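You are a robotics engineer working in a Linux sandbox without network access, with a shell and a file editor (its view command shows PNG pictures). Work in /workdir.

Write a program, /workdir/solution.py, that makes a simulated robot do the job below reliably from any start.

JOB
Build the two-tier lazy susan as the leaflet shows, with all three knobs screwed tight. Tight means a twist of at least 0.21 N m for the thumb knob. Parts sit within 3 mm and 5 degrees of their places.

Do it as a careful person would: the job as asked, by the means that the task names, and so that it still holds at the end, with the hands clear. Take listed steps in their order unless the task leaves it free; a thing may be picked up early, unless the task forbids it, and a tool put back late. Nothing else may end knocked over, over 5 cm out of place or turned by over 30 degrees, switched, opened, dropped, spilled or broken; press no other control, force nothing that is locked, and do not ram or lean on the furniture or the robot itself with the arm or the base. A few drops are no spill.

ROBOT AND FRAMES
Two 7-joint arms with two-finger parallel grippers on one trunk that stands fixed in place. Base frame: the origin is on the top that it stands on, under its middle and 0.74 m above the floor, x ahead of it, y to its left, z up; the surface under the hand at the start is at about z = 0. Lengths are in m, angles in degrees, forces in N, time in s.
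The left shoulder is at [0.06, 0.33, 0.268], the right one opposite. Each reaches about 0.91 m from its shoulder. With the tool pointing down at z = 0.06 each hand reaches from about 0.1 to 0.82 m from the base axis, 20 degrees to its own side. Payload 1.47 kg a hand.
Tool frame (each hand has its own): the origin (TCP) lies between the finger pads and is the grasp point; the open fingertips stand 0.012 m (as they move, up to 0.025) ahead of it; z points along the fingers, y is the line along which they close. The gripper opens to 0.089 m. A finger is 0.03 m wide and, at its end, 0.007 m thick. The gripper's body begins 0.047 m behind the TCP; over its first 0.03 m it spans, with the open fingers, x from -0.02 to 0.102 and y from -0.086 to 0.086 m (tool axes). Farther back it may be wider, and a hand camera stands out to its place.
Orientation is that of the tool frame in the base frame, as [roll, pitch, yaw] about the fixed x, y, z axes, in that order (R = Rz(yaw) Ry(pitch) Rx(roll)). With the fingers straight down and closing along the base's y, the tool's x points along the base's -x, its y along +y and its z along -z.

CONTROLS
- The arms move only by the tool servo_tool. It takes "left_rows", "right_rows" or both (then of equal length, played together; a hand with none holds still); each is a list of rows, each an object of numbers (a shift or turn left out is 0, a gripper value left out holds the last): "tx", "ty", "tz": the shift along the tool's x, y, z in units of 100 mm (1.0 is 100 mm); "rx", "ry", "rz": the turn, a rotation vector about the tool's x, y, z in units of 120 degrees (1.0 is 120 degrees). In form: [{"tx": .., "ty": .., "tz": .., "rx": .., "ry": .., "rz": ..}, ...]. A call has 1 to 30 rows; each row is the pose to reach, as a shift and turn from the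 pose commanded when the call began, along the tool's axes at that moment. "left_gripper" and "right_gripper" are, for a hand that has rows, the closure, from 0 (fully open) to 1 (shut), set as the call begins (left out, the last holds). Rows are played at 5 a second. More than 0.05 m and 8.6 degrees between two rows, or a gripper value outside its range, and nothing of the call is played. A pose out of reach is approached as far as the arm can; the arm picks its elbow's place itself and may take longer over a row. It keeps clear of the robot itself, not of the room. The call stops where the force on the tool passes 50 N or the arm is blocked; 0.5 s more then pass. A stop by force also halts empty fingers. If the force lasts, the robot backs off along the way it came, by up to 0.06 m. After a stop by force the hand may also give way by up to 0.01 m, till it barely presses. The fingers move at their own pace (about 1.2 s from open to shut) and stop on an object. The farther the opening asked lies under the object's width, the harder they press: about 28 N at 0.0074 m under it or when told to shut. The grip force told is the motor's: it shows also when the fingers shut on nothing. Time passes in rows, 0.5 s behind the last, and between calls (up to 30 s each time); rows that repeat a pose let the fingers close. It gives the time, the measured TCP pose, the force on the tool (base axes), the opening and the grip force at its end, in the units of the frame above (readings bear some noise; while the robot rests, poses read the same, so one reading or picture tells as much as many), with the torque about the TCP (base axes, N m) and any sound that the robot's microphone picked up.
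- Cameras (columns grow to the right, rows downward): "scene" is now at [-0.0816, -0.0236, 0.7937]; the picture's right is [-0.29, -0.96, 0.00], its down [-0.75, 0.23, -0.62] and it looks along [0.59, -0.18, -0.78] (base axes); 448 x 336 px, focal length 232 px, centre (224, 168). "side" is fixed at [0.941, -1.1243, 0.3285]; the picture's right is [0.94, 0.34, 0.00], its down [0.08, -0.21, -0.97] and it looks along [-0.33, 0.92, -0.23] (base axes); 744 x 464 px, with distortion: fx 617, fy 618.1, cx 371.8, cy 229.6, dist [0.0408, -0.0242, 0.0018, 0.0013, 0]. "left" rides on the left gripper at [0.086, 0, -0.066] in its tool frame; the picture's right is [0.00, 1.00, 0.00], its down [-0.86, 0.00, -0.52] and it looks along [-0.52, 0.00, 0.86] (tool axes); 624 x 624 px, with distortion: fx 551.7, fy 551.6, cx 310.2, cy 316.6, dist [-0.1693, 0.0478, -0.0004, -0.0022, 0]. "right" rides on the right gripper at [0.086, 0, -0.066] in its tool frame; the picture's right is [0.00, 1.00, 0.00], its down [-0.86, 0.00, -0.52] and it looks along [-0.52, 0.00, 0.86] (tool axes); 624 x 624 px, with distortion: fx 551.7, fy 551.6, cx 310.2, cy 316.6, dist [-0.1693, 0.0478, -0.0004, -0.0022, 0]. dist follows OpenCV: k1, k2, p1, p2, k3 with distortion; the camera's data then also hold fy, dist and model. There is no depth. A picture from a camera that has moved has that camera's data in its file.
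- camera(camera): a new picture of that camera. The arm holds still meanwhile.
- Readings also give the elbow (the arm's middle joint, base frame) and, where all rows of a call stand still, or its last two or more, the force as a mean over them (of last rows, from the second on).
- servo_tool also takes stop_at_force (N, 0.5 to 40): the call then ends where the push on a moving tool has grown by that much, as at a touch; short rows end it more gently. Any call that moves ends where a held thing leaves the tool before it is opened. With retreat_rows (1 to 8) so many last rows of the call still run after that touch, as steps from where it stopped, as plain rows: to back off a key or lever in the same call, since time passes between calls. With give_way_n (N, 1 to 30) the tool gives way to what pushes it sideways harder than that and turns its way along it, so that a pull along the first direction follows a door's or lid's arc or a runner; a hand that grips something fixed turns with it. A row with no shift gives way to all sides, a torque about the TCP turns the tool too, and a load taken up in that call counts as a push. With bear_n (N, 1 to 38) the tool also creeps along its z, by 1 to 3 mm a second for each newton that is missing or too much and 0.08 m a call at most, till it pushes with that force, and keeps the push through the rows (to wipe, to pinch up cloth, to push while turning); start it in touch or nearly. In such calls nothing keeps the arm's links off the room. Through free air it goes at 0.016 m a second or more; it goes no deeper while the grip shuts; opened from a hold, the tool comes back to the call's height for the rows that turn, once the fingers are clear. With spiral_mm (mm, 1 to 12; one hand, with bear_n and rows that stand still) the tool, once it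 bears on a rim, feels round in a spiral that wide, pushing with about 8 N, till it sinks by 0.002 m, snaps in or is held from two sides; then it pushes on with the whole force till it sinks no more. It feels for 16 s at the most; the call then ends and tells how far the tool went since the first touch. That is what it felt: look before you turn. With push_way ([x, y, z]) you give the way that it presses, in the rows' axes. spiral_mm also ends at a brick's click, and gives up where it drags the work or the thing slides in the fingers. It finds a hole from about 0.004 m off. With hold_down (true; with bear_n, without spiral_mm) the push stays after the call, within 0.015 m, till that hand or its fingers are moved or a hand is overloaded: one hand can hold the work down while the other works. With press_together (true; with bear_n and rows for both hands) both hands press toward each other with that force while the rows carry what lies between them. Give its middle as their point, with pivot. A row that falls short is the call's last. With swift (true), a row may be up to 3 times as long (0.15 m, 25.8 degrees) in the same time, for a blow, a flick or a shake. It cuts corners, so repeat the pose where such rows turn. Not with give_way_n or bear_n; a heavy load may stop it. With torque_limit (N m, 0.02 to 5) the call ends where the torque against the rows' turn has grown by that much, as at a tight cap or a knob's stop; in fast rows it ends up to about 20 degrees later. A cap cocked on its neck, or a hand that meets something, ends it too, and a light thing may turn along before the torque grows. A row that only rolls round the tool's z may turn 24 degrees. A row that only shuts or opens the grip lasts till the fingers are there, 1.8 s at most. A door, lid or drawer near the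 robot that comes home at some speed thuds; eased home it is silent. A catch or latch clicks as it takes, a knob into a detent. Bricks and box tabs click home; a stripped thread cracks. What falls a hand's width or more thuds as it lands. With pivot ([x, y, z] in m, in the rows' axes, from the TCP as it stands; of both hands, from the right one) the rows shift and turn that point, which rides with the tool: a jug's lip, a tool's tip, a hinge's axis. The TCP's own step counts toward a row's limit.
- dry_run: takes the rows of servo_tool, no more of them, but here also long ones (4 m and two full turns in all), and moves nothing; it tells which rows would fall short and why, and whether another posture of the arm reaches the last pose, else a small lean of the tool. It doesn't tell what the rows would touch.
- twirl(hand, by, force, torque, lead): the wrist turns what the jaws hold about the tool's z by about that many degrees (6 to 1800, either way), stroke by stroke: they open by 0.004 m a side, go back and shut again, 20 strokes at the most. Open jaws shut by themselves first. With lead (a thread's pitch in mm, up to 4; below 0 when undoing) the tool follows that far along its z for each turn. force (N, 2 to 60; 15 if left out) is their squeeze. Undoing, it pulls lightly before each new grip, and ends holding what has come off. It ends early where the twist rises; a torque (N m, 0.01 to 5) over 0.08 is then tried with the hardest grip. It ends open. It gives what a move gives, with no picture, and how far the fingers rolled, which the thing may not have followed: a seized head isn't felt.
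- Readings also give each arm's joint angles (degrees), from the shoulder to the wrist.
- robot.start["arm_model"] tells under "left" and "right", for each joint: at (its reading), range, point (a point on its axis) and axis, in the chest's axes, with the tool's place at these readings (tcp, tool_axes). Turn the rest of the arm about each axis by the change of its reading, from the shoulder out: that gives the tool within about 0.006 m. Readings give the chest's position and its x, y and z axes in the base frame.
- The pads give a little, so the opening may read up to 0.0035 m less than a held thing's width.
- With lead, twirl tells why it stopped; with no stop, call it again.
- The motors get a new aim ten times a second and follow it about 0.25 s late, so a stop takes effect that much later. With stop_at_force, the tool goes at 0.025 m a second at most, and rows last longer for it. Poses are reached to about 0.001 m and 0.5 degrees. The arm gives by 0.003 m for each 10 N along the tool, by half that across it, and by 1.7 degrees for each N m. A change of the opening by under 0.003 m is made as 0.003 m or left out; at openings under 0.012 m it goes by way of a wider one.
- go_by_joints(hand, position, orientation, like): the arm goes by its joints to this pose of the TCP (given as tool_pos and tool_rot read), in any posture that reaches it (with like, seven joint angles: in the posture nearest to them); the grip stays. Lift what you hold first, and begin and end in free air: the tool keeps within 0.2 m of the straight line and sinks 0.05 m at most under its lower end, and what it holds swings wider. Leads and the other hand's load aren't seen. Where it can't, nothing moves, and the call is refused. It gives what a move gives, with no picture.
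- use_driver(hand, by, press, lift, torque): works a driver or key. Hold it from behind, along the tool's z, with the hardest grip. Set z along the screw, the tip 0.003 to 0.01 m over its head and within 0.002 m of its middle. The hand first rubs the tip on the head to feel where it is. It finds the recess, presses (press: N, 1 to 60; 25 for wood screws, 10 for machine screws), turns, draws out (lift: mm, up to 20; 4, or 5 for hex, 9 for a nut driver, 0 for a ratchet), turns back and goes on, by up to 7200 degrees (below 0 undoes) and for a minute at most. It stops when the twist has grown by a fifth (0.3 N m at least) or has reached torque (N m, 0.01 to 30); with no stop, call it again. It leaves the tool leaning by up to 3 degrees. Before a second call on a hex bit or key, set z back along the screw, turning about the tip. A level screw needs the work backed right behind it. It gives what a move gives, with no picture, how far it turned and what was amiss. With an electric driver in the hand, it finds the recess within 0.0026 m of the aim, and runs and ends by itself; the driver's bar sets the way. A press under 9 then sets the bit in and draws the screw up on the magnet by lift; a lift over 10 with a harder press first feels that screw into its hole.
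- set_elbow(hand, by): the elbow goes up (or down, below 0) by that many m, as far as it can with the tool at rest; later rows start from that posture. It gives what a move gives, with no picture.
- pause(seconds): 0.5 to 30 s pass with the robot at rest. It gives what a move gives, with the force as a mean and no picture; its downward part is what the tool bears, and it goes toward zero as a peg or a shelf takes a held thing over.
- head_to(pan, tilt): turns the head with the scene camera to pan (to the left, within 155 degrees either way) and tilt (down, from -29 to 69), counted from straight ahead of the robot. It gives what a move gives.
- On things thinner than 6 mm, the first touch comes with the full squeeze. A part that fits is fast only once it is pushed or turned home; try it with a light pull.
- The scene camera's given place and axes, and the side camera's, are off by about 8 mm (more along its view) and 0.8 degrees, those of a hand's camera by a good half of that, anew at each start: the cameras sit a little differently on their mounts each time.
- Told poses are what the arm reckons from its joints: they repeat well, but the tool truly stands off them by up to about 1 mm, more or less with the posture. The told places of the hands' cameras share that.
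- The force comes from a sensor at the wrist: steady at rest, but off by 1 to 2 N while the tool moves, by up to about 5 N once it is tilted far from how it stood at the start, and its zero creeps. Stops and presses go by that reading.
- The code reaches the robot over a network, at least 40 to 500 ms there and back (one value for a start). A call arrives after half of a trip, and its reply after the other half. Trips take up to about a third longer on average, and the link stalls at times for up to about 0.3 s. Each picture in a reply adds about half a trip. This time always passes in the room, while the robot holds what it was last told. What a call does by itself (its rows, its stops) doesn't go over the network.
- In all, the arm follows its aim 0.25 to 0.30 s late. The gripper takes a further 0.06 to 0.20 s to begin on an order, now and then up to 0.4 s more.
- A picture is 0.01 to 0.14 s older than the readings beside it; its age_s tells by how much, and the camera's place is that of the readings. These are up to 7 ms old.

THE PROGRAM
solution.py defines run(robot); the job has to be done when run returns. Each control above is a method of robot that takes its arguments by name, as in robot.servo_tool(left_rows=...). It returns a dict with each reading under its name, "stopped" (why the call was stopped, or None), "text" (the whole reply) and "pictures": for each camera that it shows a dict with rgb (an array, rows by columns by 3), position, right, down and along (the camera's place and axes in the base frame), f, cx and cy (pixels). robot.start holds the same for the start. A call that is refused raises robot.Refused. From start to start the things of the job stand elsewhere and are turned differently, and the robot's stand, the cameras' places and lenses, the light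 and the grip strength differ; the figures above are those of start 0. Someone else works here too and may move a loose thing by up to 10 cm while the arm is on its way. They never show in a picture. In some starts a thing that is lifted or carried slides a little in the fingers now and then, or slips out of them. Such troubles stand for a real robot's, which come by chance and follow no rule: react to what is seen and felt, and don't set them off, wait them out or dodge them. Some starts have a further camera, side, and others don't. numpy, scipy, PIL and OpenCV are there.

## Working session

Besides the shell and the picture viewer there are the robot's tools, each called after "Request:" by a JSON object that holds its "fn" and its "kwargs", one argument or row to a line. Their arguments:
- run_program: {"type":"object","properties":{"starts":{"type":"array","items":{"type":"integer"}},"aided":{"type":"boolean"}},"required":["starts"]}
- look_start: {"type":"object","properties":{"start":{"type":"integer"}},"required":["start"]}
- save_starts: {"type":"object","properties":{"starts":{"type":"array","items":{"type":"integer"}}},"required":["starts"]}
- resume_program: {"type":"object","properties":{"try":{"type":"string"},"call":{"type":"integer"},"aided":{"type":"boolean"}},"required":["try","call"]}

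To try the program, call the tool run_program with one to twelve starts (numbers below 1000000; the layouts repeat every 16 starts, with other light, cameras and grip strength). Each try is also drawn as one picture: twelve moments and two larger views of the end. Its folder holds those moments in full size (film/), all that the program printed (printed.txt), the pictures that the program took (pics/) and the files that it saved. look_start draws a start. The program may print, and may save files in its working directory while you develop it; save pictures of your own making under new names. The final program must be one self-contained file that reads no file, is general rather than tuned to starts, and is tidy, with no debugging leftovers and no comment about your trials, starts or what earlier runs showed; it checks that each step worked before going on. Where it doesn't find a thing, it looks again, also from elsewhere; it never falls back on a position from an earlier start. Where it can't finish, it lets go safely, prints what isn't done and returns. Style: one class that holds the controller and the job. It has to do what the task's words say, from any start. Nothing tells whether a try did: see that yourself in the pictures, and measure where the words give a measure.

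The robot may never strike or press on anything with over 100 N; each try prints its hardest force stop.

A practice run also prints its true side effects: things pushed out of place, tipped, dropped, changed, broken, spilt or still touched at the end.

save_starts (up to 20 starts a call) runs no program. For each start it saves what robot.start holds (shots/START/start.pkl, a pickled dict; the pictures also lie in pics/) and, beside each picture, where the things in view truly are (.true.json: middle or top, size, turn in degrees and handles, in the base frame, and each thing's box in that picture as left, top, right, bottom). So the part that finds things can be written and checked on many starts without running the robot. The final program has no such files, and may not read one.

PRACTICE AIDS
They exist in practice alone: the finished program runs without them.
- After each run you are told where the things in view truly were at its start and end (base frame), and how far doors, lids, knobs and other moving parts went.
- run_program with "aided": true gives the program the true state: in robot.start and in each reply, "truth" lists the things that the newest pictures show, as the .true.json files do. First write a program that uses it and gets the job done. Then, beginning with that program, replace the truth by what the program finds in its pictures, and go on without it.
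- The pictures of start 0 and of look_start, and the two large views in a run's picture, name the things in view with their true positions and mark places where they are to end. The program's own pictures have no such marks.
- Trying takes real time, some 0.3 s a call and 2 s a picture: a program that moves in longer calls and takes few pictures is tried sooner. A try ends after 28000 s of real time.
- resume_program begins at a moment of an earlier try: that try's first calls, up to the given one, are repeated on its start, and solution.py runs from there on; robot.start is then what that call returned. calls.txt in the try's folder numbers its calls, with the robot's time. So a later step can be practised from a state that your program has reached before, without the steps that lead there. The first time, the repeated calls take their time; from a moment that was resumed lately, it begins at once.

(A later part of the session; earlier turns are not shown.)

```bash
cd /workdir && ls && wc -l p1.py p2.py && cat p2.py
```

```text
bad.pkl
cal0.pkl
cal140.pkl
dbg.py
dv.py
e.py
e1.py
e2.py
e20.py
e21.py
e3.py
e4.py
e5.py
e6.py
e7.py
e_.py
ed.py
fallen.pkl
g1.py
g2.py
g3.py
idx.py
kc.pkl
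lg.sh
lib.py
mk.sh
mont.py
newfp.py
o.png
o1.txt
o27.txt
o28.txt
o55a.txt
o55b.txt
o_ut.png
p1.py
p1_016.py
p1_017.py
p1_018.py
p1_019.py
p1_020.py
p1_021.py
p1_022.py
p1_023.py
p1_031.py
p1_037.py
p1_038.py
p1_old.py
p2.py
p2_016.py
p2_017.py
p2_018.py
p2_019.py
p2_020.py
p2_021.py
p2_022.py
p2_023.py
p2_031.py
p2_037.py
p2_038.py
p2_old.py
pics
probe.py
probe2.py
probe3.py
probe4.py
probe5.py
runs
sheet.py
shots
slides
solution.py
solution_024.py
solution_030.py
solution_031.py
solution_037.py
stage.py
stage2.py
start0
sv.py
t1.py
t10.py
t11.py
t12.py
t13.py
t14.py
t15.py
t16.py
t17.py
t18.py
t19.py
t2.py
t20.py
t21.py
t22.py
t23.py
t24.py
t25.py
t26.py
t27.py
t28.py
t29.py
t3.py
t30.py
t31.py
t32.py
t33.py
t34.py
t35.py
t36.py
t37.py
t38.py
t39.py
t4.py
t40.py
t41.py
t42.py
t43.py
t44.py
t45.py
t46.py
t47.py
t48.py
t49.py
t5.py
t50.py
t51.py
t52.py
t53.py
t54.py
t55.py
t56.py
t57.py
t58.py
t59.py
t6.py
t60.py
t7.py
t8.py
t9.py
tr.py
u1.py
u10.py
u11.py
u12.py
u13.py
u14.py
u15.py
u16.py
u17.py
u18.py
u19.py
u2.py
u20.py
u21.py
u22.py
u23.py
u3.py
u4.py
u5.py
v
vis.py
  630 p1.py
 1175 p2.py
 1805 total


def leaflet_points(pose):
    return apply(pose @ LEAFLET_LEAN, grid(0, span(0.22, 4 * MM), np.arange(0, 0.315, 4 * MM)))


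def cloth_mask(view):
    yellow = cv2.morphologyEx(colour_mask(view, (36, 70), 0.57).astype(np.uint8), cv2.MORPH_OPEN, np.ones((15, 15)))
    return cv2.morphologyEx(yellow, cv2.MORPH_CLOSE, np.ones((21, 21)))


def find_cloth(views):
    """Points over the yellow cloth, taken as a heap that rises steeply from its edge."""
    points = [np.empty((0, 3))]
    for view in views:
        cloth = cloth_mask(view)
        depth = cv2.distanceTransform(cloth | view.hidden, cv2.DIST_L2, 3)
        rows, columns = (4 * index for index in np.nonzero(cloth[::4, ::4]))
        if len(rows):
            heights = np.minimum(2 * MM * (depth[rows, columns] - 16), 0.1)
            points.append(np.c_[on_plane(view, np.c_[columns, rows], 0.01)[:, :2], heights])
    return np.vstack(points)


def looks_bare(views, points):
    """Whether the pictures show an even surface without any edge under and round these points."""
    patch = np.vstack(points[::25, None] * (1, 1, 0) + grid(span(0.012, 3 * MM), span(0.012, 3 * MM), 0.005))
    shares = []
    for view in views:
        at = nearest(view, project(view, patch))
        if not view.hidden[at].any():
            shares.append(np.mean(edge_maps(view)[(slice(None), *at)].max(0) > 190))
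    return bool(shares) and np.median(shares) < 0.01


# ---------------------------------------------------------------- room to move

SIDES = {"left": 1, "right": -1}
FULL_GAP = 0.0888
UPPER_ARM, FOREARM, FULL_REACH = 0.298, 0.351, 0.644
CELL = 2 * MM


@lru_cache(maxsize=32)
def hand_points(gap):
    """Points over the fingers, the gripper's body and plug, the camera and the wrist, in the tool frame."""
    body = [((-0.022, -0.086, -0.077), (0.03, 0.086, -0.047)), ((0.03, -0.05, -0.077), (0.102, 0.05, -0.047)),
            ((-0.065, -0.028, -0.125), (-0.035, 0.028, -0.08)), ((-0.04, -0.06, -0.115), (0.115, 0.06, -0.085)),
            ((-0.05, -0.05, -0.19), (0.05, 0.05, -0.115)), ((-0.1, -0.1, -0.29), (0.1, 0.1, -0.2))]
    boxes = [(box, 7 * MM) for box in finger_boxes(gap)] + [(box, 0.012 - box[1][2] / 12) for box in body]
    return np.vstack([grid(*(np.linspace(a, b, 2 + int((b - a) / spacing)) for a, b in zip(*box)))
                      for box, spacing in boxes])


def cells(points):
    return (np.clip(points[..., 0] / CELL + 0.5, 0, 499).astype(int),
            np.clip(points[..., 1] / CELL + 500.5, 0, 999).astype(int))


def height_map(points, margin):
    """The height of the highest point within margin of each cell of the table."""
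    heights = np.full((500, 1000), -0.01, np.float32)
    np.maximum.at(heights, cells(points), points[:, 2].astype(np.float32))
    return cv2.dilate(heights, round_kernel(2 * round(margin / CELL) + 1))


def headroom(heights, tools, points, floor=0.0):
    """How far points that ride on the tool stay above a height map and a floor."""
    points = apply(tools, points)
    return (points[..., 2] - np.maximum(heights[cells(points)], floor)).min(-1)


def shoulder(hand):
    return np.array([0.06, 0.33 * SIDES[hand], 0.268])


def bearing(hand, pose):
    x, y, _ = pose[:3, 3] - shoulder(hand)
    return np.degrees(np.arctan2(y, x))


def wrist_offset(hand, tool):
    """Where the wrist stands from the shoulder at this tool pose."""
    x, y, z = (tool[:3, 3] - shoulder(hand)) @ tool[:3, :3]
    share = 1 - 0.076 / np.hypot(x, y)
    return tool[:3, :3] @ (share * x, share * y, z - 0.247)


def spare_reach(hand, tool):
    """How much farther the arm could stretch at this tool pose."""
    return FULL_REACH - norm(wrist_offset(hand, tool))


def arm_shape(hand, tool, swivel):
    """Heading of the shoulder joint and frame of the upper arm, with the elbow swung inward by swivel."""
    x, y, z = wrist = wrist_offset(hand, tool)
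    reach = np.clip(norm(wrist), 0.1, FULL_REACH)
    bend = np.arccos((UPPER_ARM ** 2 + reach ** 2 - FOREARM ** 2) / (2 * UPPER_ARM * reach)) + 10.2 * DEG
    raised = turn("yxy", (-bend / DEG, SIDES[hand] * swivel, -np.arctan2(z, np.hypot(x, y)) / DEG))
    ahead = np.arctan2(y, x) / DEG
    heading = ahead + np.arctan2(raised[1, 0], max(raised[0, 0], 0.05)) / DEG
    return heading, shift(*shoulder(hand)) @ turn("z", ahead) @ raised


def arm_room(hand, tool, swivel, leaflet):
    """How far the arm stays from the leaflet's top edge. The upper arm's housing bulges inward."""
    heading, upper = arm_shape(hand, tool, swivel)
    shaft = apply(upper, grid(np.arange(12) * 0.025, 0, 0))
    housing = shaft[:7] - SIDES[hand] * np.outer([0.075] * 5 + [0.06, 0.04], turn("z", heading)[:3, 1])
    forearm = np.linspace(apply(upper, [(0.293, 0, -0.0525)])[0], shoulder(hand) + wrist_offset(hand, tool), 12)
    radii = np.r_[0.05, 0.054, 0.058, [0.062] * 16, [0.08] * 12]
    edge = apply(leaflet @ LEAFLET_LEAN, grid(0, span(0.21, 0.015), 0.303))
    return (norm(edge[:, None] - np.vstack([housing, shaft, forearm]), axis=2) - radii).min()


def recline(hand, tool):
    """How many degrees the upper arm leans back, which takes the elbow where no camera has looked."""
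    _, upper = arm_shape(hand, tool, 0)
    return -np.arcsin(upper[0, 0]) / DEG


def reaching(hand, ahead, radius, height):
    """The tool pose that points down at this bearing and distance from the shoulder."""
    return shift(*shoulder(hand)[:2], height) @ turn("z", ahead) @ shift(radius) @ pointing_down(0)


def best_swivel(hand, leaflet):
    """The least swing of the elbow that keeps the shoulder off the leaflet over the arm's half of the table."""
    tools = [reaching(hand, ahead, 0.53, 0.04) for ahead in range(-30, 40, 15)]
    return max((0, 12, 20), key=lambda swivel: min(0.008, *(arm_room(hand, tool, swivel, leaflet) for tool in tools)))


def drawn_back(hand, tool, distance):
    return shift(*(turn("z", bearing(hand, tool)) @ shift(-distance))[:3, 3]) @ tool


def within_reach(hand, tool, spare=0.0):
    """The tool pose, drawn toward the shoulder as far as the arm needs."""
    for _ in range(3):
        tool = drawn_back(hand, tool, 1.1 * max(spare - spare_reach(hand, tool), 0))
    return tool


def pointing_down(heading, pitch=0):
    return turn("xz", (180, heading)) @ turn("y", pitch)


def coordinates(hand, tool):
    """Position, lean and heading of the tool; the heading is unwrapped to suit the wrist's range."""
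    axis = np.cross((0, 0, -1), tool[:3, 2])
    lean = axis * np.arctan2(norm(axis), -tool[2, 2]) / (norm(axis) + 1e-12)
    ahead = bearing(hand, tool)
    heading = ahead + wrap(yaw_of(twist([0, 0, 0, *-lean]) @ tool) - ahead)
    return np.r_[tool[:3, 3], lean[:2], heading * DEG]


def tool_at(place):
    return twist([*place[:5], 0]) @ pointing_down(place[5] / DEG)


def eased(way, stride):
    """Tool poses along a way of coordinates that start and end gently."""
    steps = np.diff(way, axis=0)
    lengths = np.maximum(norm(steps[:, :3], axis=1) / stride, norm(steps[:, 3:], axis=1) / (6 * DEG))
    marks = np.r_[0, np.cumsum(lengths + 1e-9)]
    count = int(marks[-1]) + 3
    progress = np.cumsum(np.minimum(np.minimum(np.arange(count) + 1, count - np.arange(count)), 3))
    places = [np.interp(progress / progress[-1] * marks[-1], marks, column) for column in np.transpose(way)]
    return [tool_at(place) for place in np.transpose(places)]


def row(step):
    values = np.r_[step[:3, 3] * 10, Rotation.from_matrix(step[:3, :3]).as_rotvec() / (120 * DEG)]
    return dict(zip(("tx", "ty", "tz", "rx", "ry", "rz"), map(float, values)))


Grasp = namedtuple("Grasp", "tool width cost seats")
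Plan = namedtuple("Plan", "cost hand kind pose grasp width target")


def grasp(tip, width, pitch=0, roll=0, spin=0, cost=0, seats=True):
    """A grip with the fingertips at tip (mm, in the part's frame); seats if it will do for fitting the part."""
    fingers = turn("z", spin) @ shift(*np.multiply(tip, MM)) @ pointing_down(0, pitch) @ turn("z", roll)
    return Grasp(fingers @ shift(z=-fingertip(width * MM)), width * MM, cost, seats)


GRASPS = {
    "ring": [grasp((0, 46 * side, 2.5), 18, pitch) for side in (1, -1) for pitch in (0, -10)],
    "lower tier": [grasp((0, 0, 5.5), 24)] + [grasp((0, 93.5 * side, 7), 3, cost=8) for side in (1, -1)],
    "post": [grasp((0, 0, 71), 12, pitch) for pitch in (0, -10, 10, 20)]
            + [grasp((6.8, 0, z), 12, -38, seats=False) for z in (62, 78)]
            + [grasp((-3, 0, z), 12, -90, roll, cost=abs(z - 50) / 30, seats=False)
               for z in (8, 29, 50, 71, 92) for roll in (0, 180)],
    "upper tier": [grasp((0, 93.5 * side, 5.5), 3, spin=60 + side * (11 + off), cost=7 * (abs(off) > 4))
                   for side in (1, -1) for off in (-54, -36, -18, -4, 0, 4, 30, 48)],
    "knob": [grasp((0, 0, 9), 28), grasp((0, 0, 13), 28, 15), grasp((0, 0, 13), 28, -15)]
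            + [grasp((0, 0, 17), 28, cost=1, seats=False), grasp((3, 0, 13.5), 28, -38, seats=False)]
            + [grasp(tip, 28, pitch, roll, seats=False) for roll in (0, 180)
               for tip, pitch in (((-4, 0, 20), -60), ((-7, 0, 22), -85), ((-4, 0, 24), -110))]
            + [grasp((-4, 0, 15), 30, -90, roll, cost=2, seats=False) for roll in (90, -90)]
            + [grasp((0, 0, 7.5), 16, 142, seats=False), grasp((0, 0, 13), 16, 180, seats=False)],
}
DISCS = ("base", "ring", "lower tier", "upper tier")
SYMMETRY = {"ring": 15, "lower tier": 15, "post": 90, "upper tier": 120, "knob": 15}
SUPPORT = {"ring": "base", "lower tier": "base", "post": "lower tier", "upper tier": "lower tier", "knob": "upper tier"}
ENTRY = {"ring": 0.006, "lower tier": 0.019, "post": 0.018, "upper tier": 0.014, "knob": 0.004}
CAUGHT = {"ring": 0.004, "lower tier": 0.008, "post": 0.008, "upper tier": 0.006, "knob": 0.0015}
KEEP_CLEAR = {"ring": {"ring": 0.06}, "lower tier": {"lower tier": 0.1, "knob": 0.15},
              "upper tier": {"upper tier": 0.1}}
SLACK = {"post": 0.016, "upper tier": 0.016}
HOVER = {"ring": 0.024, "lower tier": 0.037, "post": 0.052, "upper tier": 0.048, "knob": 0.038}
NUDGES = [(0, 0, 0), (1.2, 0, 0), (0, 1.2, 0), (0, 0, 1.4), (2.7, 0, 0), (0, 0, 2.8), (4.4, 0, 0)]
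TRIAL_PULLS = {"post": (0.016, 1.2), "knob": (0.006, 0.7)}
BOARD_HEIGHT = 0.009
RIM_SAG = 1.8
THREAD_TRAVEL = 0.006
RELEASE_HEIGHT = {"ring": 0.003, "knob": THREAD_TRAVEL}
TIGHT, TIGHT_AIM = 0.225, 0.28
WORK_AREA = (0.56, 0.0, 0.28, 0.8)


def resting(kind, pose):
    """The pose, raised or lowered till the part would rest on one of the boards."""
    return shift(z=BOARD_HEIGHT - apply(pose, CLOUDS[kind])[:, 2].min()) @ pose


def refit(views, kind, pose, play=0.006, extras=(), guests=(), least=0.37):
    """Pose of a part that is expected within play of pose, or None if it isn't there."""
    model = [*MODELS[kind], *extras]
    if kind in DISCS:
        found, quality, _ = fit_disc(views, model, pose, play, guests)
        return found if quality > 0.42 else None
    near = span(min(play, 0.006), MM)
    found = search(views, model, pose, (near, near, span(play, 1.5 * MM), 0, 0, 0))
    lean = 0.2 if abs(pose[2, 2]) > 0.999 else 4
    found, _ = fit(views, model, found, (3, 3, 3, lean, lean, 8 * (kind == "post")), found @ middle_of(kind), reach=6)
    telling = POST_END if kind == "post" and tilt_of(found) < 60 else model
    return found if edge_score(views, telling, found) > least else None


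def post_slide(view, pose):
    """How far a held post has slid from pose: its top face mirrors the black gripper, its sides don't."""
    heights = np.arange(0.07, 0.104, MM / 4)
    face = apply(pose, grid(0, 0, heights)) + grid(0.006, span(2 * MM, MM), 0)[:, None]
    at = nearest(view, project(view, face))
    light = view.rgb[at].mean((0, 2))
    steps = np.flatnonzero((light[5:] < 0.65 * light[:-5]) & (view.hidden[at][2, 5:] == 0))
    return 0.0995 - heights[steps[0]] if len(steps) else 0.0


def held_post(views, hold, pads):
    """A post that has slid may also have swung, so its top edge is sought all along the line of sight."""
    slide = post_slide(views[-1], hold)
    if slide < 0.004:
        return hold
    views = [view for view in views if abs(post_slide(view, hold) - slide) < 0.002]
    slid = hold @ shift(z=-slide)
    edge = shift(0.006) @ shift(*(slid @ shift(z=0.0995))[:3, 3])
    sight = (views[-1].pose - edge)[:3, 3]
    swung = edge @ twist(grid(0, 0, 0, span(1.5 * DEG, DEG / 2), span(12 * DEG, DEG / 2), 0)) @ inv(edge) @ slid
    poses = np.vstack([shift(*sight * depth / norm(sight)) @ swung for depth in span(0.014, MM)])
    start = poses[edge_scores(views, MODELS["post"], poses).argmax()]
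    return fit(views, MODELS["post"], start, (2, 0.3, 2, 0.5, 2, 0), pads, reach=2)[0]


def held_knob(views, hold, pads):
    slides = (span(9 * MM, MM), span(MM / 2, MM / 2), np.arange(28) * MM / 2, 0, 0, 0)
    start = search(views, MODELS["knob"], hold, slides, pads)
    slid, _ = fit(views, MODELS["knob"], start, (3, 0.5, 3, 0, 0, 0), pads, reach=3)
    return slid if norm(slid - hold) > 1.7 * MM else hold


def held_upper_tier(views, hold, pads):
    """Hanging by its rim, the tier may sink, sag, swing and spin; only its holes show the spin."""
    plain = round_solids(MODELS["upper tier"])
    holes = MODELS["upper tier"][len(plain):]

    def merit(poses):
        return 2 * edge_scores(views, plain, poses) + sum(edge_scores(views, [hole], poses) for hole in holes)

    sunk = pads @ twist(grid(0, 0, np.arange(9) * MM, span(6 * DEG, DEG), span(2 * DEG, DEG), 0)) @ inv(pads) @ hold
    spun = np.vstack(sunk[:, None] @ twist(grid(0, 0, 0, 0, 0, span(6 * DEG, DEG / 2))))
    kept, slid = (fit(views, plain + 4 * holes, start, (0.5, 0.7, 0.7, 2, 0.5, 1), pads, reach=5)[0]
< truncated lines 451-1033 >
        kind = self.load.kind
        self.move(shift(z=height) @ target @ inv(self.load.hold))
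        force, torque = self.steady_force(), self.torque()
        self.descend(height + 0.004)
        levered = kind == "upper tier" and norm(self.torque() - torque) > 0.22
        home = (self.tool @ self.load.hold - target)[2, 3] < CAUGHT[kind] and not levered
        return home or kind == "knob" and self.is_fast(force)

    def release(self):
        """Opens the fingers and lifts them off the part."""
        self.check_grip()
        kind, pose = self.load.kind, self.tool @ self.load.hold
        self.loose[kind].insert(0, pose)
        self.grip(self.load.width + 0.011)
        self.load = None
        lowest = apply(self.tool, hand_points(round(self.gap, 3)))[:, 2].min()
        self.move(shift(z=apply(pose, CLOUDS[kind])[:, 2].max() + 0.015 - lowest) @ self.tool)

    def seat_load(self, target):
        """Brings the load over its seat, lines it up by sight and lowers it home."""
        kind = self.load.kind
        self.travel(shift(z=HOVER[kind]) @ target @ inv(self.load.hold))
        for dx, dy, spin in (np.multiply(nudge, sign) for nudge in NUDGES for sign in (1, -1)):
            for _ in range(3):
                target = self.sight_seat(self.check_load()) @ target
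                goal = shift(z=ENTRY[kind] + 0.006) @ target @ inv(self.load.hold)
                if norm(goal[:3, 3] - self.tool[:3, 3]) < 0.002 and angle_between(goal, self.tool) < 1.5:
                    break
                self.move(goal)
            aside = shift(*self.tool[:2, :2] @ (dx * MM, dy * MM)) @ self.axis @ turn("z", spin) @ inv(self.axis)
            if self.lower_load(aside @ target, ENTRY[kind] + 0.005):
                return self.release()
            self.move(goal)
        raise RuntimeError(f"the {kind} didn't go into its place")

    def sight_seat(self, view):
        """Measures the support past the load; returns how far it stands from where it was taken to be."""
        kind = self.load.kind
        if kind.endswith("tier"):
            return np.eye(4)
        support = SUPPORT[kind]
        before = self.axis @ SEATS[support][0]
        view = without(view, [(kind, view.tool @ self.load.hold)])
        freedom = (1, 1, 0, 0, 0, 2 * (kind != "ring"))
        pose, quality = fit([view], MODELS[support] + self.standing_on(support), before, freedom, reach=6)
        if quality < 0.3:
            raise RuntimeError(f"the {support} isn't where it was")
        self.axis = pose @ inv(SEATS[support][0])
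        return pose @ inv(before)

    def set_aside(self, kind, pose, toward):
        """Moves a part to a bare spot; returns False if there is no way to."""
        plan = self.plan_aside(kind, pose, toward)
        if plan:
            self.pick(plan)
            self.put_down(plan.target)
        return plan is not None

    def regrip(self, kind, pose):
        """Sets an awkward part aside. If fitted posts are in the way, takes one out or turns the carousel."""
        if self.set_aside(kind, pose, shift(0.5, pose[1, 3]) if tilt_of(pose) > 20 else shift(0.45)):
            return
        if kind == "post" and self.built[kind] and self.rides(kind, pose):
            fitted = self.axis @ self.built[kind].pop()
            self.loose[kind].append(fitted)
            self.set_aside(kind, fitted, shift(0.6, np.copysign(0.4, fitted[1, 3])))
        elif self.built["lower tier"] and apart(pose @ middle_of(kind), self.axis) < 0.19:
            self.turn_carousel(70)
        else:
            raise RuntimeError(f"no hand can take hold of the {kind}")

    def rides(self, kind, pose):
        """Whether a loose part lies on the carousel."""
        return apart(pose @ middle_of(kind), self.axis) < 0.093

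    def put_down(self, target):
        self.travel(shift(z=0.028) @ target @ inv(self.load.hold))
        self.descend(0.042, 1.5 * MM)
        self.release()

    def turn_carousel(self, angle):
        """Pinches the top tier's rim and leads it round by angle."""
        rim = SEATS[self.top_deck()][0][2, 3] + MODELS[self.top_deck()][0].z1
        steps = np.linspace(0, angle, 2 + int(abs(angle) / 15))
        maps = self.maps(assembly=False)
        options = []
        for hand, side, spin in product(SIDES, (1, -1), range(0, 360, 15)):
            pinch = grasp((0, 93.5 * side, rim / MM - 8), 3, spin=spin).tool
            if min(apart(pinch, station) for station in STATIONS) > 0.055:
                way = [self.axis @ turn("z", step) @ pinch for step in steps]
                options.append((max(self.strain(hand, tool, 0.02, maps) for tool in way), hand, way))
        cost, hand, way = min(options, key=lambda option: option[0])
        if cost == np.inf:
            raise RuntimeError("no hand can turn the carousel")
        self.use(hand)
        self.grip(0.018)
        self.travel(shift(z=0.025) @ way[0])
        if self.descend(0.025, 2 * MM):
            raise RuntimeError("the fingers met something above the rim")
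        self.grip(0)
        self.glide([coordinates(hand, tool) for tool in way], 0.005)
        self.grip(0.016)
        moved = self.axis @ turn("z", angle) @ inv(self.axis)
        for kind, poses in self.loose.items():
            poses[:] = [moved @ pose if self.rides(kind, pose) else pose for pose in poses]
        self.axis, self.inspector = moved @ self.axis, None
        self.move(shift(z=0.03) @ self.tool)

    def arrange(self, kind):
        """A plan for the next part of a kind, one on the carousel first; turns or regrips where needed."""
        for _ in range(8):
            poses, parts = self.loose[kind][:self.lacking(kind)], []
            for pose in [pose for pose in poses if self.rides(kind, pose)] or poses:
                maps = self.maps(but=pose)
                parts.append((pose, [take for take in self.takes(kind, pose, maps) if take[1].seats], maps))
            if not parts:
                raise RuntimeError(f"no loose {kind} was seen")
            for angle in sorted(range(-180, 180, 20), key=abs) if self.built["lower tier"] else [0]:
                seats = self.free_seats(kind, angle)
                plans = [self.plan(kind, pose, takes, seats, maps) for pose, takes, maps in parts]
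                if any(plans):
                    break
            if not any(plans):
                self.regrip(kind, parts[self.surveys % len(parts)][0])
            elif angle:
                self.turn_carousel(np.clip(angle + np.copysign(20, angle), -120, 120))
            else:
                return min(filter(None, plans), key=lambda plan: plan.cost)
        raise RuntimeError(f"the {kind} can't be brought to its place")

    def add(self, kind):
        """Puts all parts of a kind in their places and checks each by sight."""
        self.clear_space(kind)
        if self.inspector is None and (self.built["ring"] or self.surveys):
            self.use("left" if self.axis[1, 3] > -0.1 * SIDES[self.hand] else "right")
            self.inspect(kind)
        for _ in range(12):
            if not self.lacking(kind):
                return
            self.uncover_studs()
            plan = self.arrange(kind)
            known = len(self.loose[kind] + self.built[kind])
            self.use(plan.hand)
            if self.inspector == plan.hand:
                self.pick(plan)
                self.seat_load(plan.target)
            self.inspect(kind)
            if len(self.loose[kind] + self.built[kind]) < known:
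                raise RuntimeError(f"a {kind} has left its place")
        raise RuntimeError(f"the {kind} doesn't stay in its place")

    def uncover_studs(self):
        """Takes off an upper tier that has missed the studs, so that they can be measured anew."""
        for pose in self.loose["upper tier"][:1]:
            if self.rides("upper tier", pose) and self.set_aside("upper tier", pose, pose):
                self.inspector = None

    def clear_space(self, due):
        """Moves away a disc that covers its own support, and knobs that the tiers would put out of the hand's reach."""
        for kind, room in KEEP_CLEAR.get(due, {}).items():
            for pose in self.off_seats(kind, self.loose[kind][:3]):
                if apart(pose, self.axis) < room:
                    self.set_aside(kind, pose, pose)

    # ------------------------------------------------------------ screwing

    def roll(self, angle, sink=0.0, stride=23, **options):
        """Rolls the tool clockwise about its own axis; returns whether it went the whole way."""
        shares = np.linspace(0, 1, 2 + int(abs(angle) / stride))[1:]
        return self.follow([self.tool @ shift(z=sink * s) @ turn("z", angle * s) for s in shares], **options)

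    def torque(self):
        return np.array(self.reading[self.hand + "_wrist_torque"])

    def knob_grip(self, knob):
        """The tool pose that takes a knob across the carousel's radius, with the wrist wound back."""
        x, y, _ = knob[:3, 3] - self.axis[:3, 3]
        wound = bearing(self.hand, knob) + 70
        heading = wound + wrap(np.degrees(np.arctan2(y, x)) - wound, 180)
        return shift(x, y, 0.17) @ shift(*self.axis[:3, 3]) @ pointing_down(heading)

    def reach_knob(self, station):
        """Sets the open fingers of the hand that reaches it best round a knob."""
        def spare(hand, angle):
            above = self.axis @ turn("z", angle) @ STATIONS[station] @ shift(z=0.21)
            return spare_reach(hand, above @ pointing_down(0))

        hand = max(SIDES, key=lambda hand: min(spare(hand, 0), 0.03) + 0.001 * (hand == self.hand))
        if spare(hand, 0) < 0.005:
            self.turn_carousel(max((-90, -60, 60, 90), key=lambda angle: spare(hand, angle)))
        self.use(hand)
        self.inspect("knob")
        if self.lacking("knob"):
            raise RuntimeError("a knob isn't on its stud")
        self.grip(0.04)
        knob = self.axis @ self.built["knob"][station]
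        self.travel(shift(z=0.036) @ self.knob_grip(knob))
        seen, _ = fit([self.look()], MODELS["knob"], knob, (0.3, 0.3, 0, 0, 0, 0), reach=6)
        self.move(shift(z=0.025) @ seen @ inv(knob) @ self.knob_grip(knob))
        if self.descend(0.025, 2.5 * MM, 5):
            raise RuntimeError("the fingers met something above the knob")

    def grip_knob(self):
        self.grip(0)
        if abs(self.gap - 0.028) > 0.004:
            raise RuntimeError("the fingers didn't close on the knob")

    def wind_back(self, start, rest):
        """Lets go of the knob without any twist left in the frame, and rolls back to start."""
        for _ in range(10):
            if self.torque()[2] - rest < 0.045:
                break
            self.roll(-np.clip(12 * (self.torque()[2] - rest), 1, 2.5))
        self.grip(0.046)
        angle = (coordinates(self.hand, self.tool)[5] - coordinates(self.hand, start)[5]) / DEG
        if not self.roll(angle, self.tool[2, 3] - start[2, 3], np.clip(abs(angle) / 8, 8, 23), torque_limit=0.15):
            raise RuntimeError("the open fingers caught on the knob")

    def tighten(self, rest):
        """Turns the gripped knob in small steps; returns whether it is tight. Weak fingers slip short of the aim."""
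        twists, levels = [0.0], [0.0] * 5
        for _ in range(26):
            self.roll(5)
            twists.append(self.torque()[2] - rest)
            levels.append(max(levels[-1], np.mean(twists[-2:])))
            slipping = levels[-1] - levels[-6] < 0.005
            if levels[-1] > (TIGHT if slipping else TIGHT_AIM):
                return True
        return False

    def screw(self, station):
        """Runs a knob down its stud stroke by stroke, and tightens it once it is snug."""
        self.add("knob")
        self.reach_knob(station)
        start, idle = self.tool, []
        stroke = coordinates(self.hand, start)[5] / DEG - bearing(self.hand, start) + 150
        snug = False
        for _ in range(int(4500 / stroke)):
            idle.append(self.torque()[2])
            self.grip_knob()
            tight = snug and self.tighten(np.mean(idle))
            snug = not snug and not self.roll(stroke, stroke / 360 * MM, 18, torque_limit=0.08)
            self.wind_back(start, np.mean(idle))
            if tight:
                return self.move(shift(z=0.04) @ self.tool)
        raise RuntimeError("the knob didn't come tight")

    def check_knobs(self):
        """Looks whether all knobs have run down onto the tier, and screws any that hasn't."""
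        self.inspect("knob")
        self.add("knob")
        for station in range(3):
            if self.rise("knob", self.axis @ self.built["knob"][station]) > THREAD_TRAVEL / 2:
                self.screw(station)

    # ------------------------------------------------------------ the job

    def refuge(self):
        """Where to put the load down when a step has failed."""
        load, maps = self.load, self.maps()
        attitude = shift(*-load.origin[:3, 3]) @ load.origin
        for pose in self.bare_places(load.kind, [attitude] * (load.kind not in DISCS), shift(0.5, load.origin[1, 3])):
            if self.strain(self.hand, pose @ inv(load.hold), 0.04, maps) < np.inf:
                return pose
        return load.origin

    def let_go(self):
        """Puts down what is still held, opens the fingers and lifts the hand clear."""
        with suppress(RuntimeError):
            if self.holding():
                self.put_down(self.refuge())
        if self.holding():
            self.descend(0.18, 2 * MM)
        self.load = None
        self.grip(min(self.gap + 0.014, FULL_GAP))
        with suppress(RuntimeError):
            self.move(shift(z=np.clip(0.22 - self.tool[2, 3], 0.01, 0.1)) @ self.tool)

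    def attempt(self, step, *arguments):
        """Tries a step several times, looking over the table anew after each failure."""
            try:
                if tried and self.table is not None:
                    self.survey()
                step(*arguments)
                return True
            except (RuntimeError, self.robot.Refused) as trouble:
                print(f"Setback: {trouble}")
                self.surveys += 1
                self.inspector = None
                self.let_go()
        return False

    def build(self):
        steps = [("find the parts", self.get_ready)]
        steps += [(f"fit each {kind}", self.add, kind) for kind in GRASPS]
        steps += [(f"tighten knob {station + 1}", self.screw, station) for station in range(3)]
        steps += [("check the knobs", self.check_knobs)]
        for self.hand in SIDES:
            self.raise_elbow()
        while steps and self.attempt(*steps[0][1:]):
            steps.pop(0)
        with suppress(RuntimeError):
            self.park()
        print("Not done: " + "; ".join(step[0] for step in steps) if steps else "The lazy susan is built.")


def run(robot):
    LazySusanBuilder(robot).build()
```

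```bash
cd /workdir && cat u22.py && cat u23.py && cat mk.sh
```

```text
import pickle,sys
from dv import *
C=pickle.load(open('slides/all.pkl','rb'))
FOOT=[solid(6,0,98,sides=4)]
def lean(h): return np.degrees(np.arcsin(h[0,2]))
def merged(views):
    return SimpleNamespace(**{**vars(views[-1]),'edges':np.min([edge_maps(v) for v in views],0)})
def cands(views,hold):
    slide=post_slide(views[-1],hold); slid=hold@shift(z=-slide)
    edge=shift(0.006)@shift(*(slid@shift(z=0.0995))[:3,3]); sight=(views[-1].pose-edge)[:3,3]
    G=grid(span(.014,MM),span(1.5*DEG,DEG/2),span(12*DEG,DEG/2))
    poses=twist(np.c_[G[:,:1]*sight/norm(sight),0*G])@edge@twist(np.c_[0*G,G[:,1:],0*G[:,0]])@inv(edge)@slid
    return poses,G
def final(views,start): return fit(views,MODELS['post'],start,(2,.3,2,.5,2,0),shift(z=fingertip(views[0].gap)-.005),reach=2)[0]
def err(h,true): return (h[0,3]-true[0,3])*1e3,(h[2,3]-true[2,3])*1e3,lean(h)-lean(true)
if __name__=='__main__':
    D=[]
    for name,vs,g,true in C:
        sets={'a':[0],'b':[1],'ab':[0,1]}
        if len(vs)>2: sets.update(c=[2],bc=[1,2],ac=[0,2])
        poses,G=cands(vs,g); rec={}
        for k,idx in sets.items():
            v=merged([vs[i] for i in idx])
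            rec[k]=np.array([edge_scores([v],m,poses) for m in (MODELS['post'],POST_TOP)])
        D.append((name,poses,G,rec,true))
    pickle.dump(D,open('slides/scores.pkl','wb'))
exec(open('u22.py').read().split("if __name__")[0])
D=pickle.load(open('slides/scores.pkl','rb'))
def run(keys,wt,ps,pd,show=False,mode='min'):
    res=[]
    for name,poses,G,rec,true in D:
        for k in keys:
            if k not in rec: continue
            r=rec[k] if mode=='min' else np.mean([rec[c] for c in k],0)
            s=r[0]+wt*r[1]-ps*abs(G[:,2])/DEG-pd*abs(G[:,0])/MM
            e=err(poses[s.argmax()],true); res.append((name,k,e,abs(lean(true))>3))
    bad=lambda e:abs(e[0])>2.5 or abs(e[1])>4.5 or abs(e[2])>3.2
    real=[r for r in res if r[0][0]=='0']; pure=[r for r in res if r[0][0]!='0' and not r[3]]; sw=[r for r in res if r[3]]
    if show:
        for r in res:
            if bad(r[2]): print('   ',r[0],r[1],np.round(r[2],1))
    return ' '.join('%s %d/%d'%(n,sum(bad(r[2]) for r in X),len(X)) for n,X in (('real',real),('pure',pure),('swung',sw)))
if __name__=='__main__':
  for keys,mode in ((('a','b','c'),'min'),(('ab','bc','ac'),'mean'),(('ab','bc','ac'),'min')):
    print(keys,mode)
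    for wt in (0,.5):
        for ps,pd in ((0,0),(.003,0),(.006,0),(.01,0),(.003,.003),(.006,.003),(.006,.006),(.015,.003)):
            print('  ',wt,ps,pd,run(keys,wt,ps,pd,mode=mode))
cd /workdir; cat p1.py p2.py dbg.py > solution.py; python3 -c "import solution"
- run 023 (aided 77,84,85-94) p*_023
- run 023: 12/12 aided. next: clean file (cat p1 p2) unaided on >=100

## Batch 024 (final build = solution_024.py, unaided, starts 100-111): 12/12 built.
104 call 560: fingers shut beside knob 2 while screwing (carousel turned), tier pushed 9 mm, recovered. 108: post slipped out twice.
Always restore the newest validated build: cp solution_031.py solution.py
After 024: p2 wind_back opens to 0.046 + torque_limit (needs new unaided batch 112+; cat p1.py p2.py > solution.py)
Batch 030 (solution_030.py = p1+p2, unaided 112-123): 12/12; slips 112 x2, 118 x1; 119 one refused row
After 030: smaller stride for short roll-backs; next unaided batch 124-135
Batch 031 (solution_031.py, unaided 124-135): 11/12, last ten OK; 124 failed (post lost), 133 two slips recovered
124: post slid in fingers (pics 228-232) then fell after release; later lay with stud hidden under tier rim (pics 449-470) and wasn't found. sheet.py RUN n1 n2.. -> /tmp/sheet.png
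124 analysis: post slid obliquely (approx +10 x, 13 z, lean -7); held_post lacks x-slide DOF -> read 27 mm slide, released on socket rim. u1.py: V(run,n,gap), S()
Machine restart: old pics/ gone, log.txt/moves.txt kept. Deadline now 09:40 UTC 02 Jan
probe4.py (copy to solution.py, resume aided at a held-post camera call) saves slide.pkl=(shots[(picture,gap,truth)],correction); cases 031_start124:196 022_start18:191 022_start83:311 023_start87:214 019_start51:204
slides/*.pkl hold the probe4 pictures
Only the last 12 tries can be resumed. 124 truth: slide 16 mm + tilt 8 (top toward camera), old fit read 25 mm. u2.py: cases(), HOLD
u3.py held_post2 (depth along sight ray + lean 12 deg) fits 124 well; probe5.py makes a test set (grips at known offsets) -> slides/
probe5 resume points: 031_start127:130 128:128 130:130 131:130 134:128 135:132; saves set.pkl=[(shots,corr,hold)]
u4.py allcases() -> (name, views, true hold, misfit) from slides/*.set
test set: old fit up to 14 mm off at foot for swung posts, held_post2 ~2 mm (2 z outliers of 6). Next: pick variant, put in p2.held_post, rerun unaided 124 + new starts 136+
new held_post in p2 = solution_037.py; validate with unaided 124,136-146 (fallback solution_031.py)
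```

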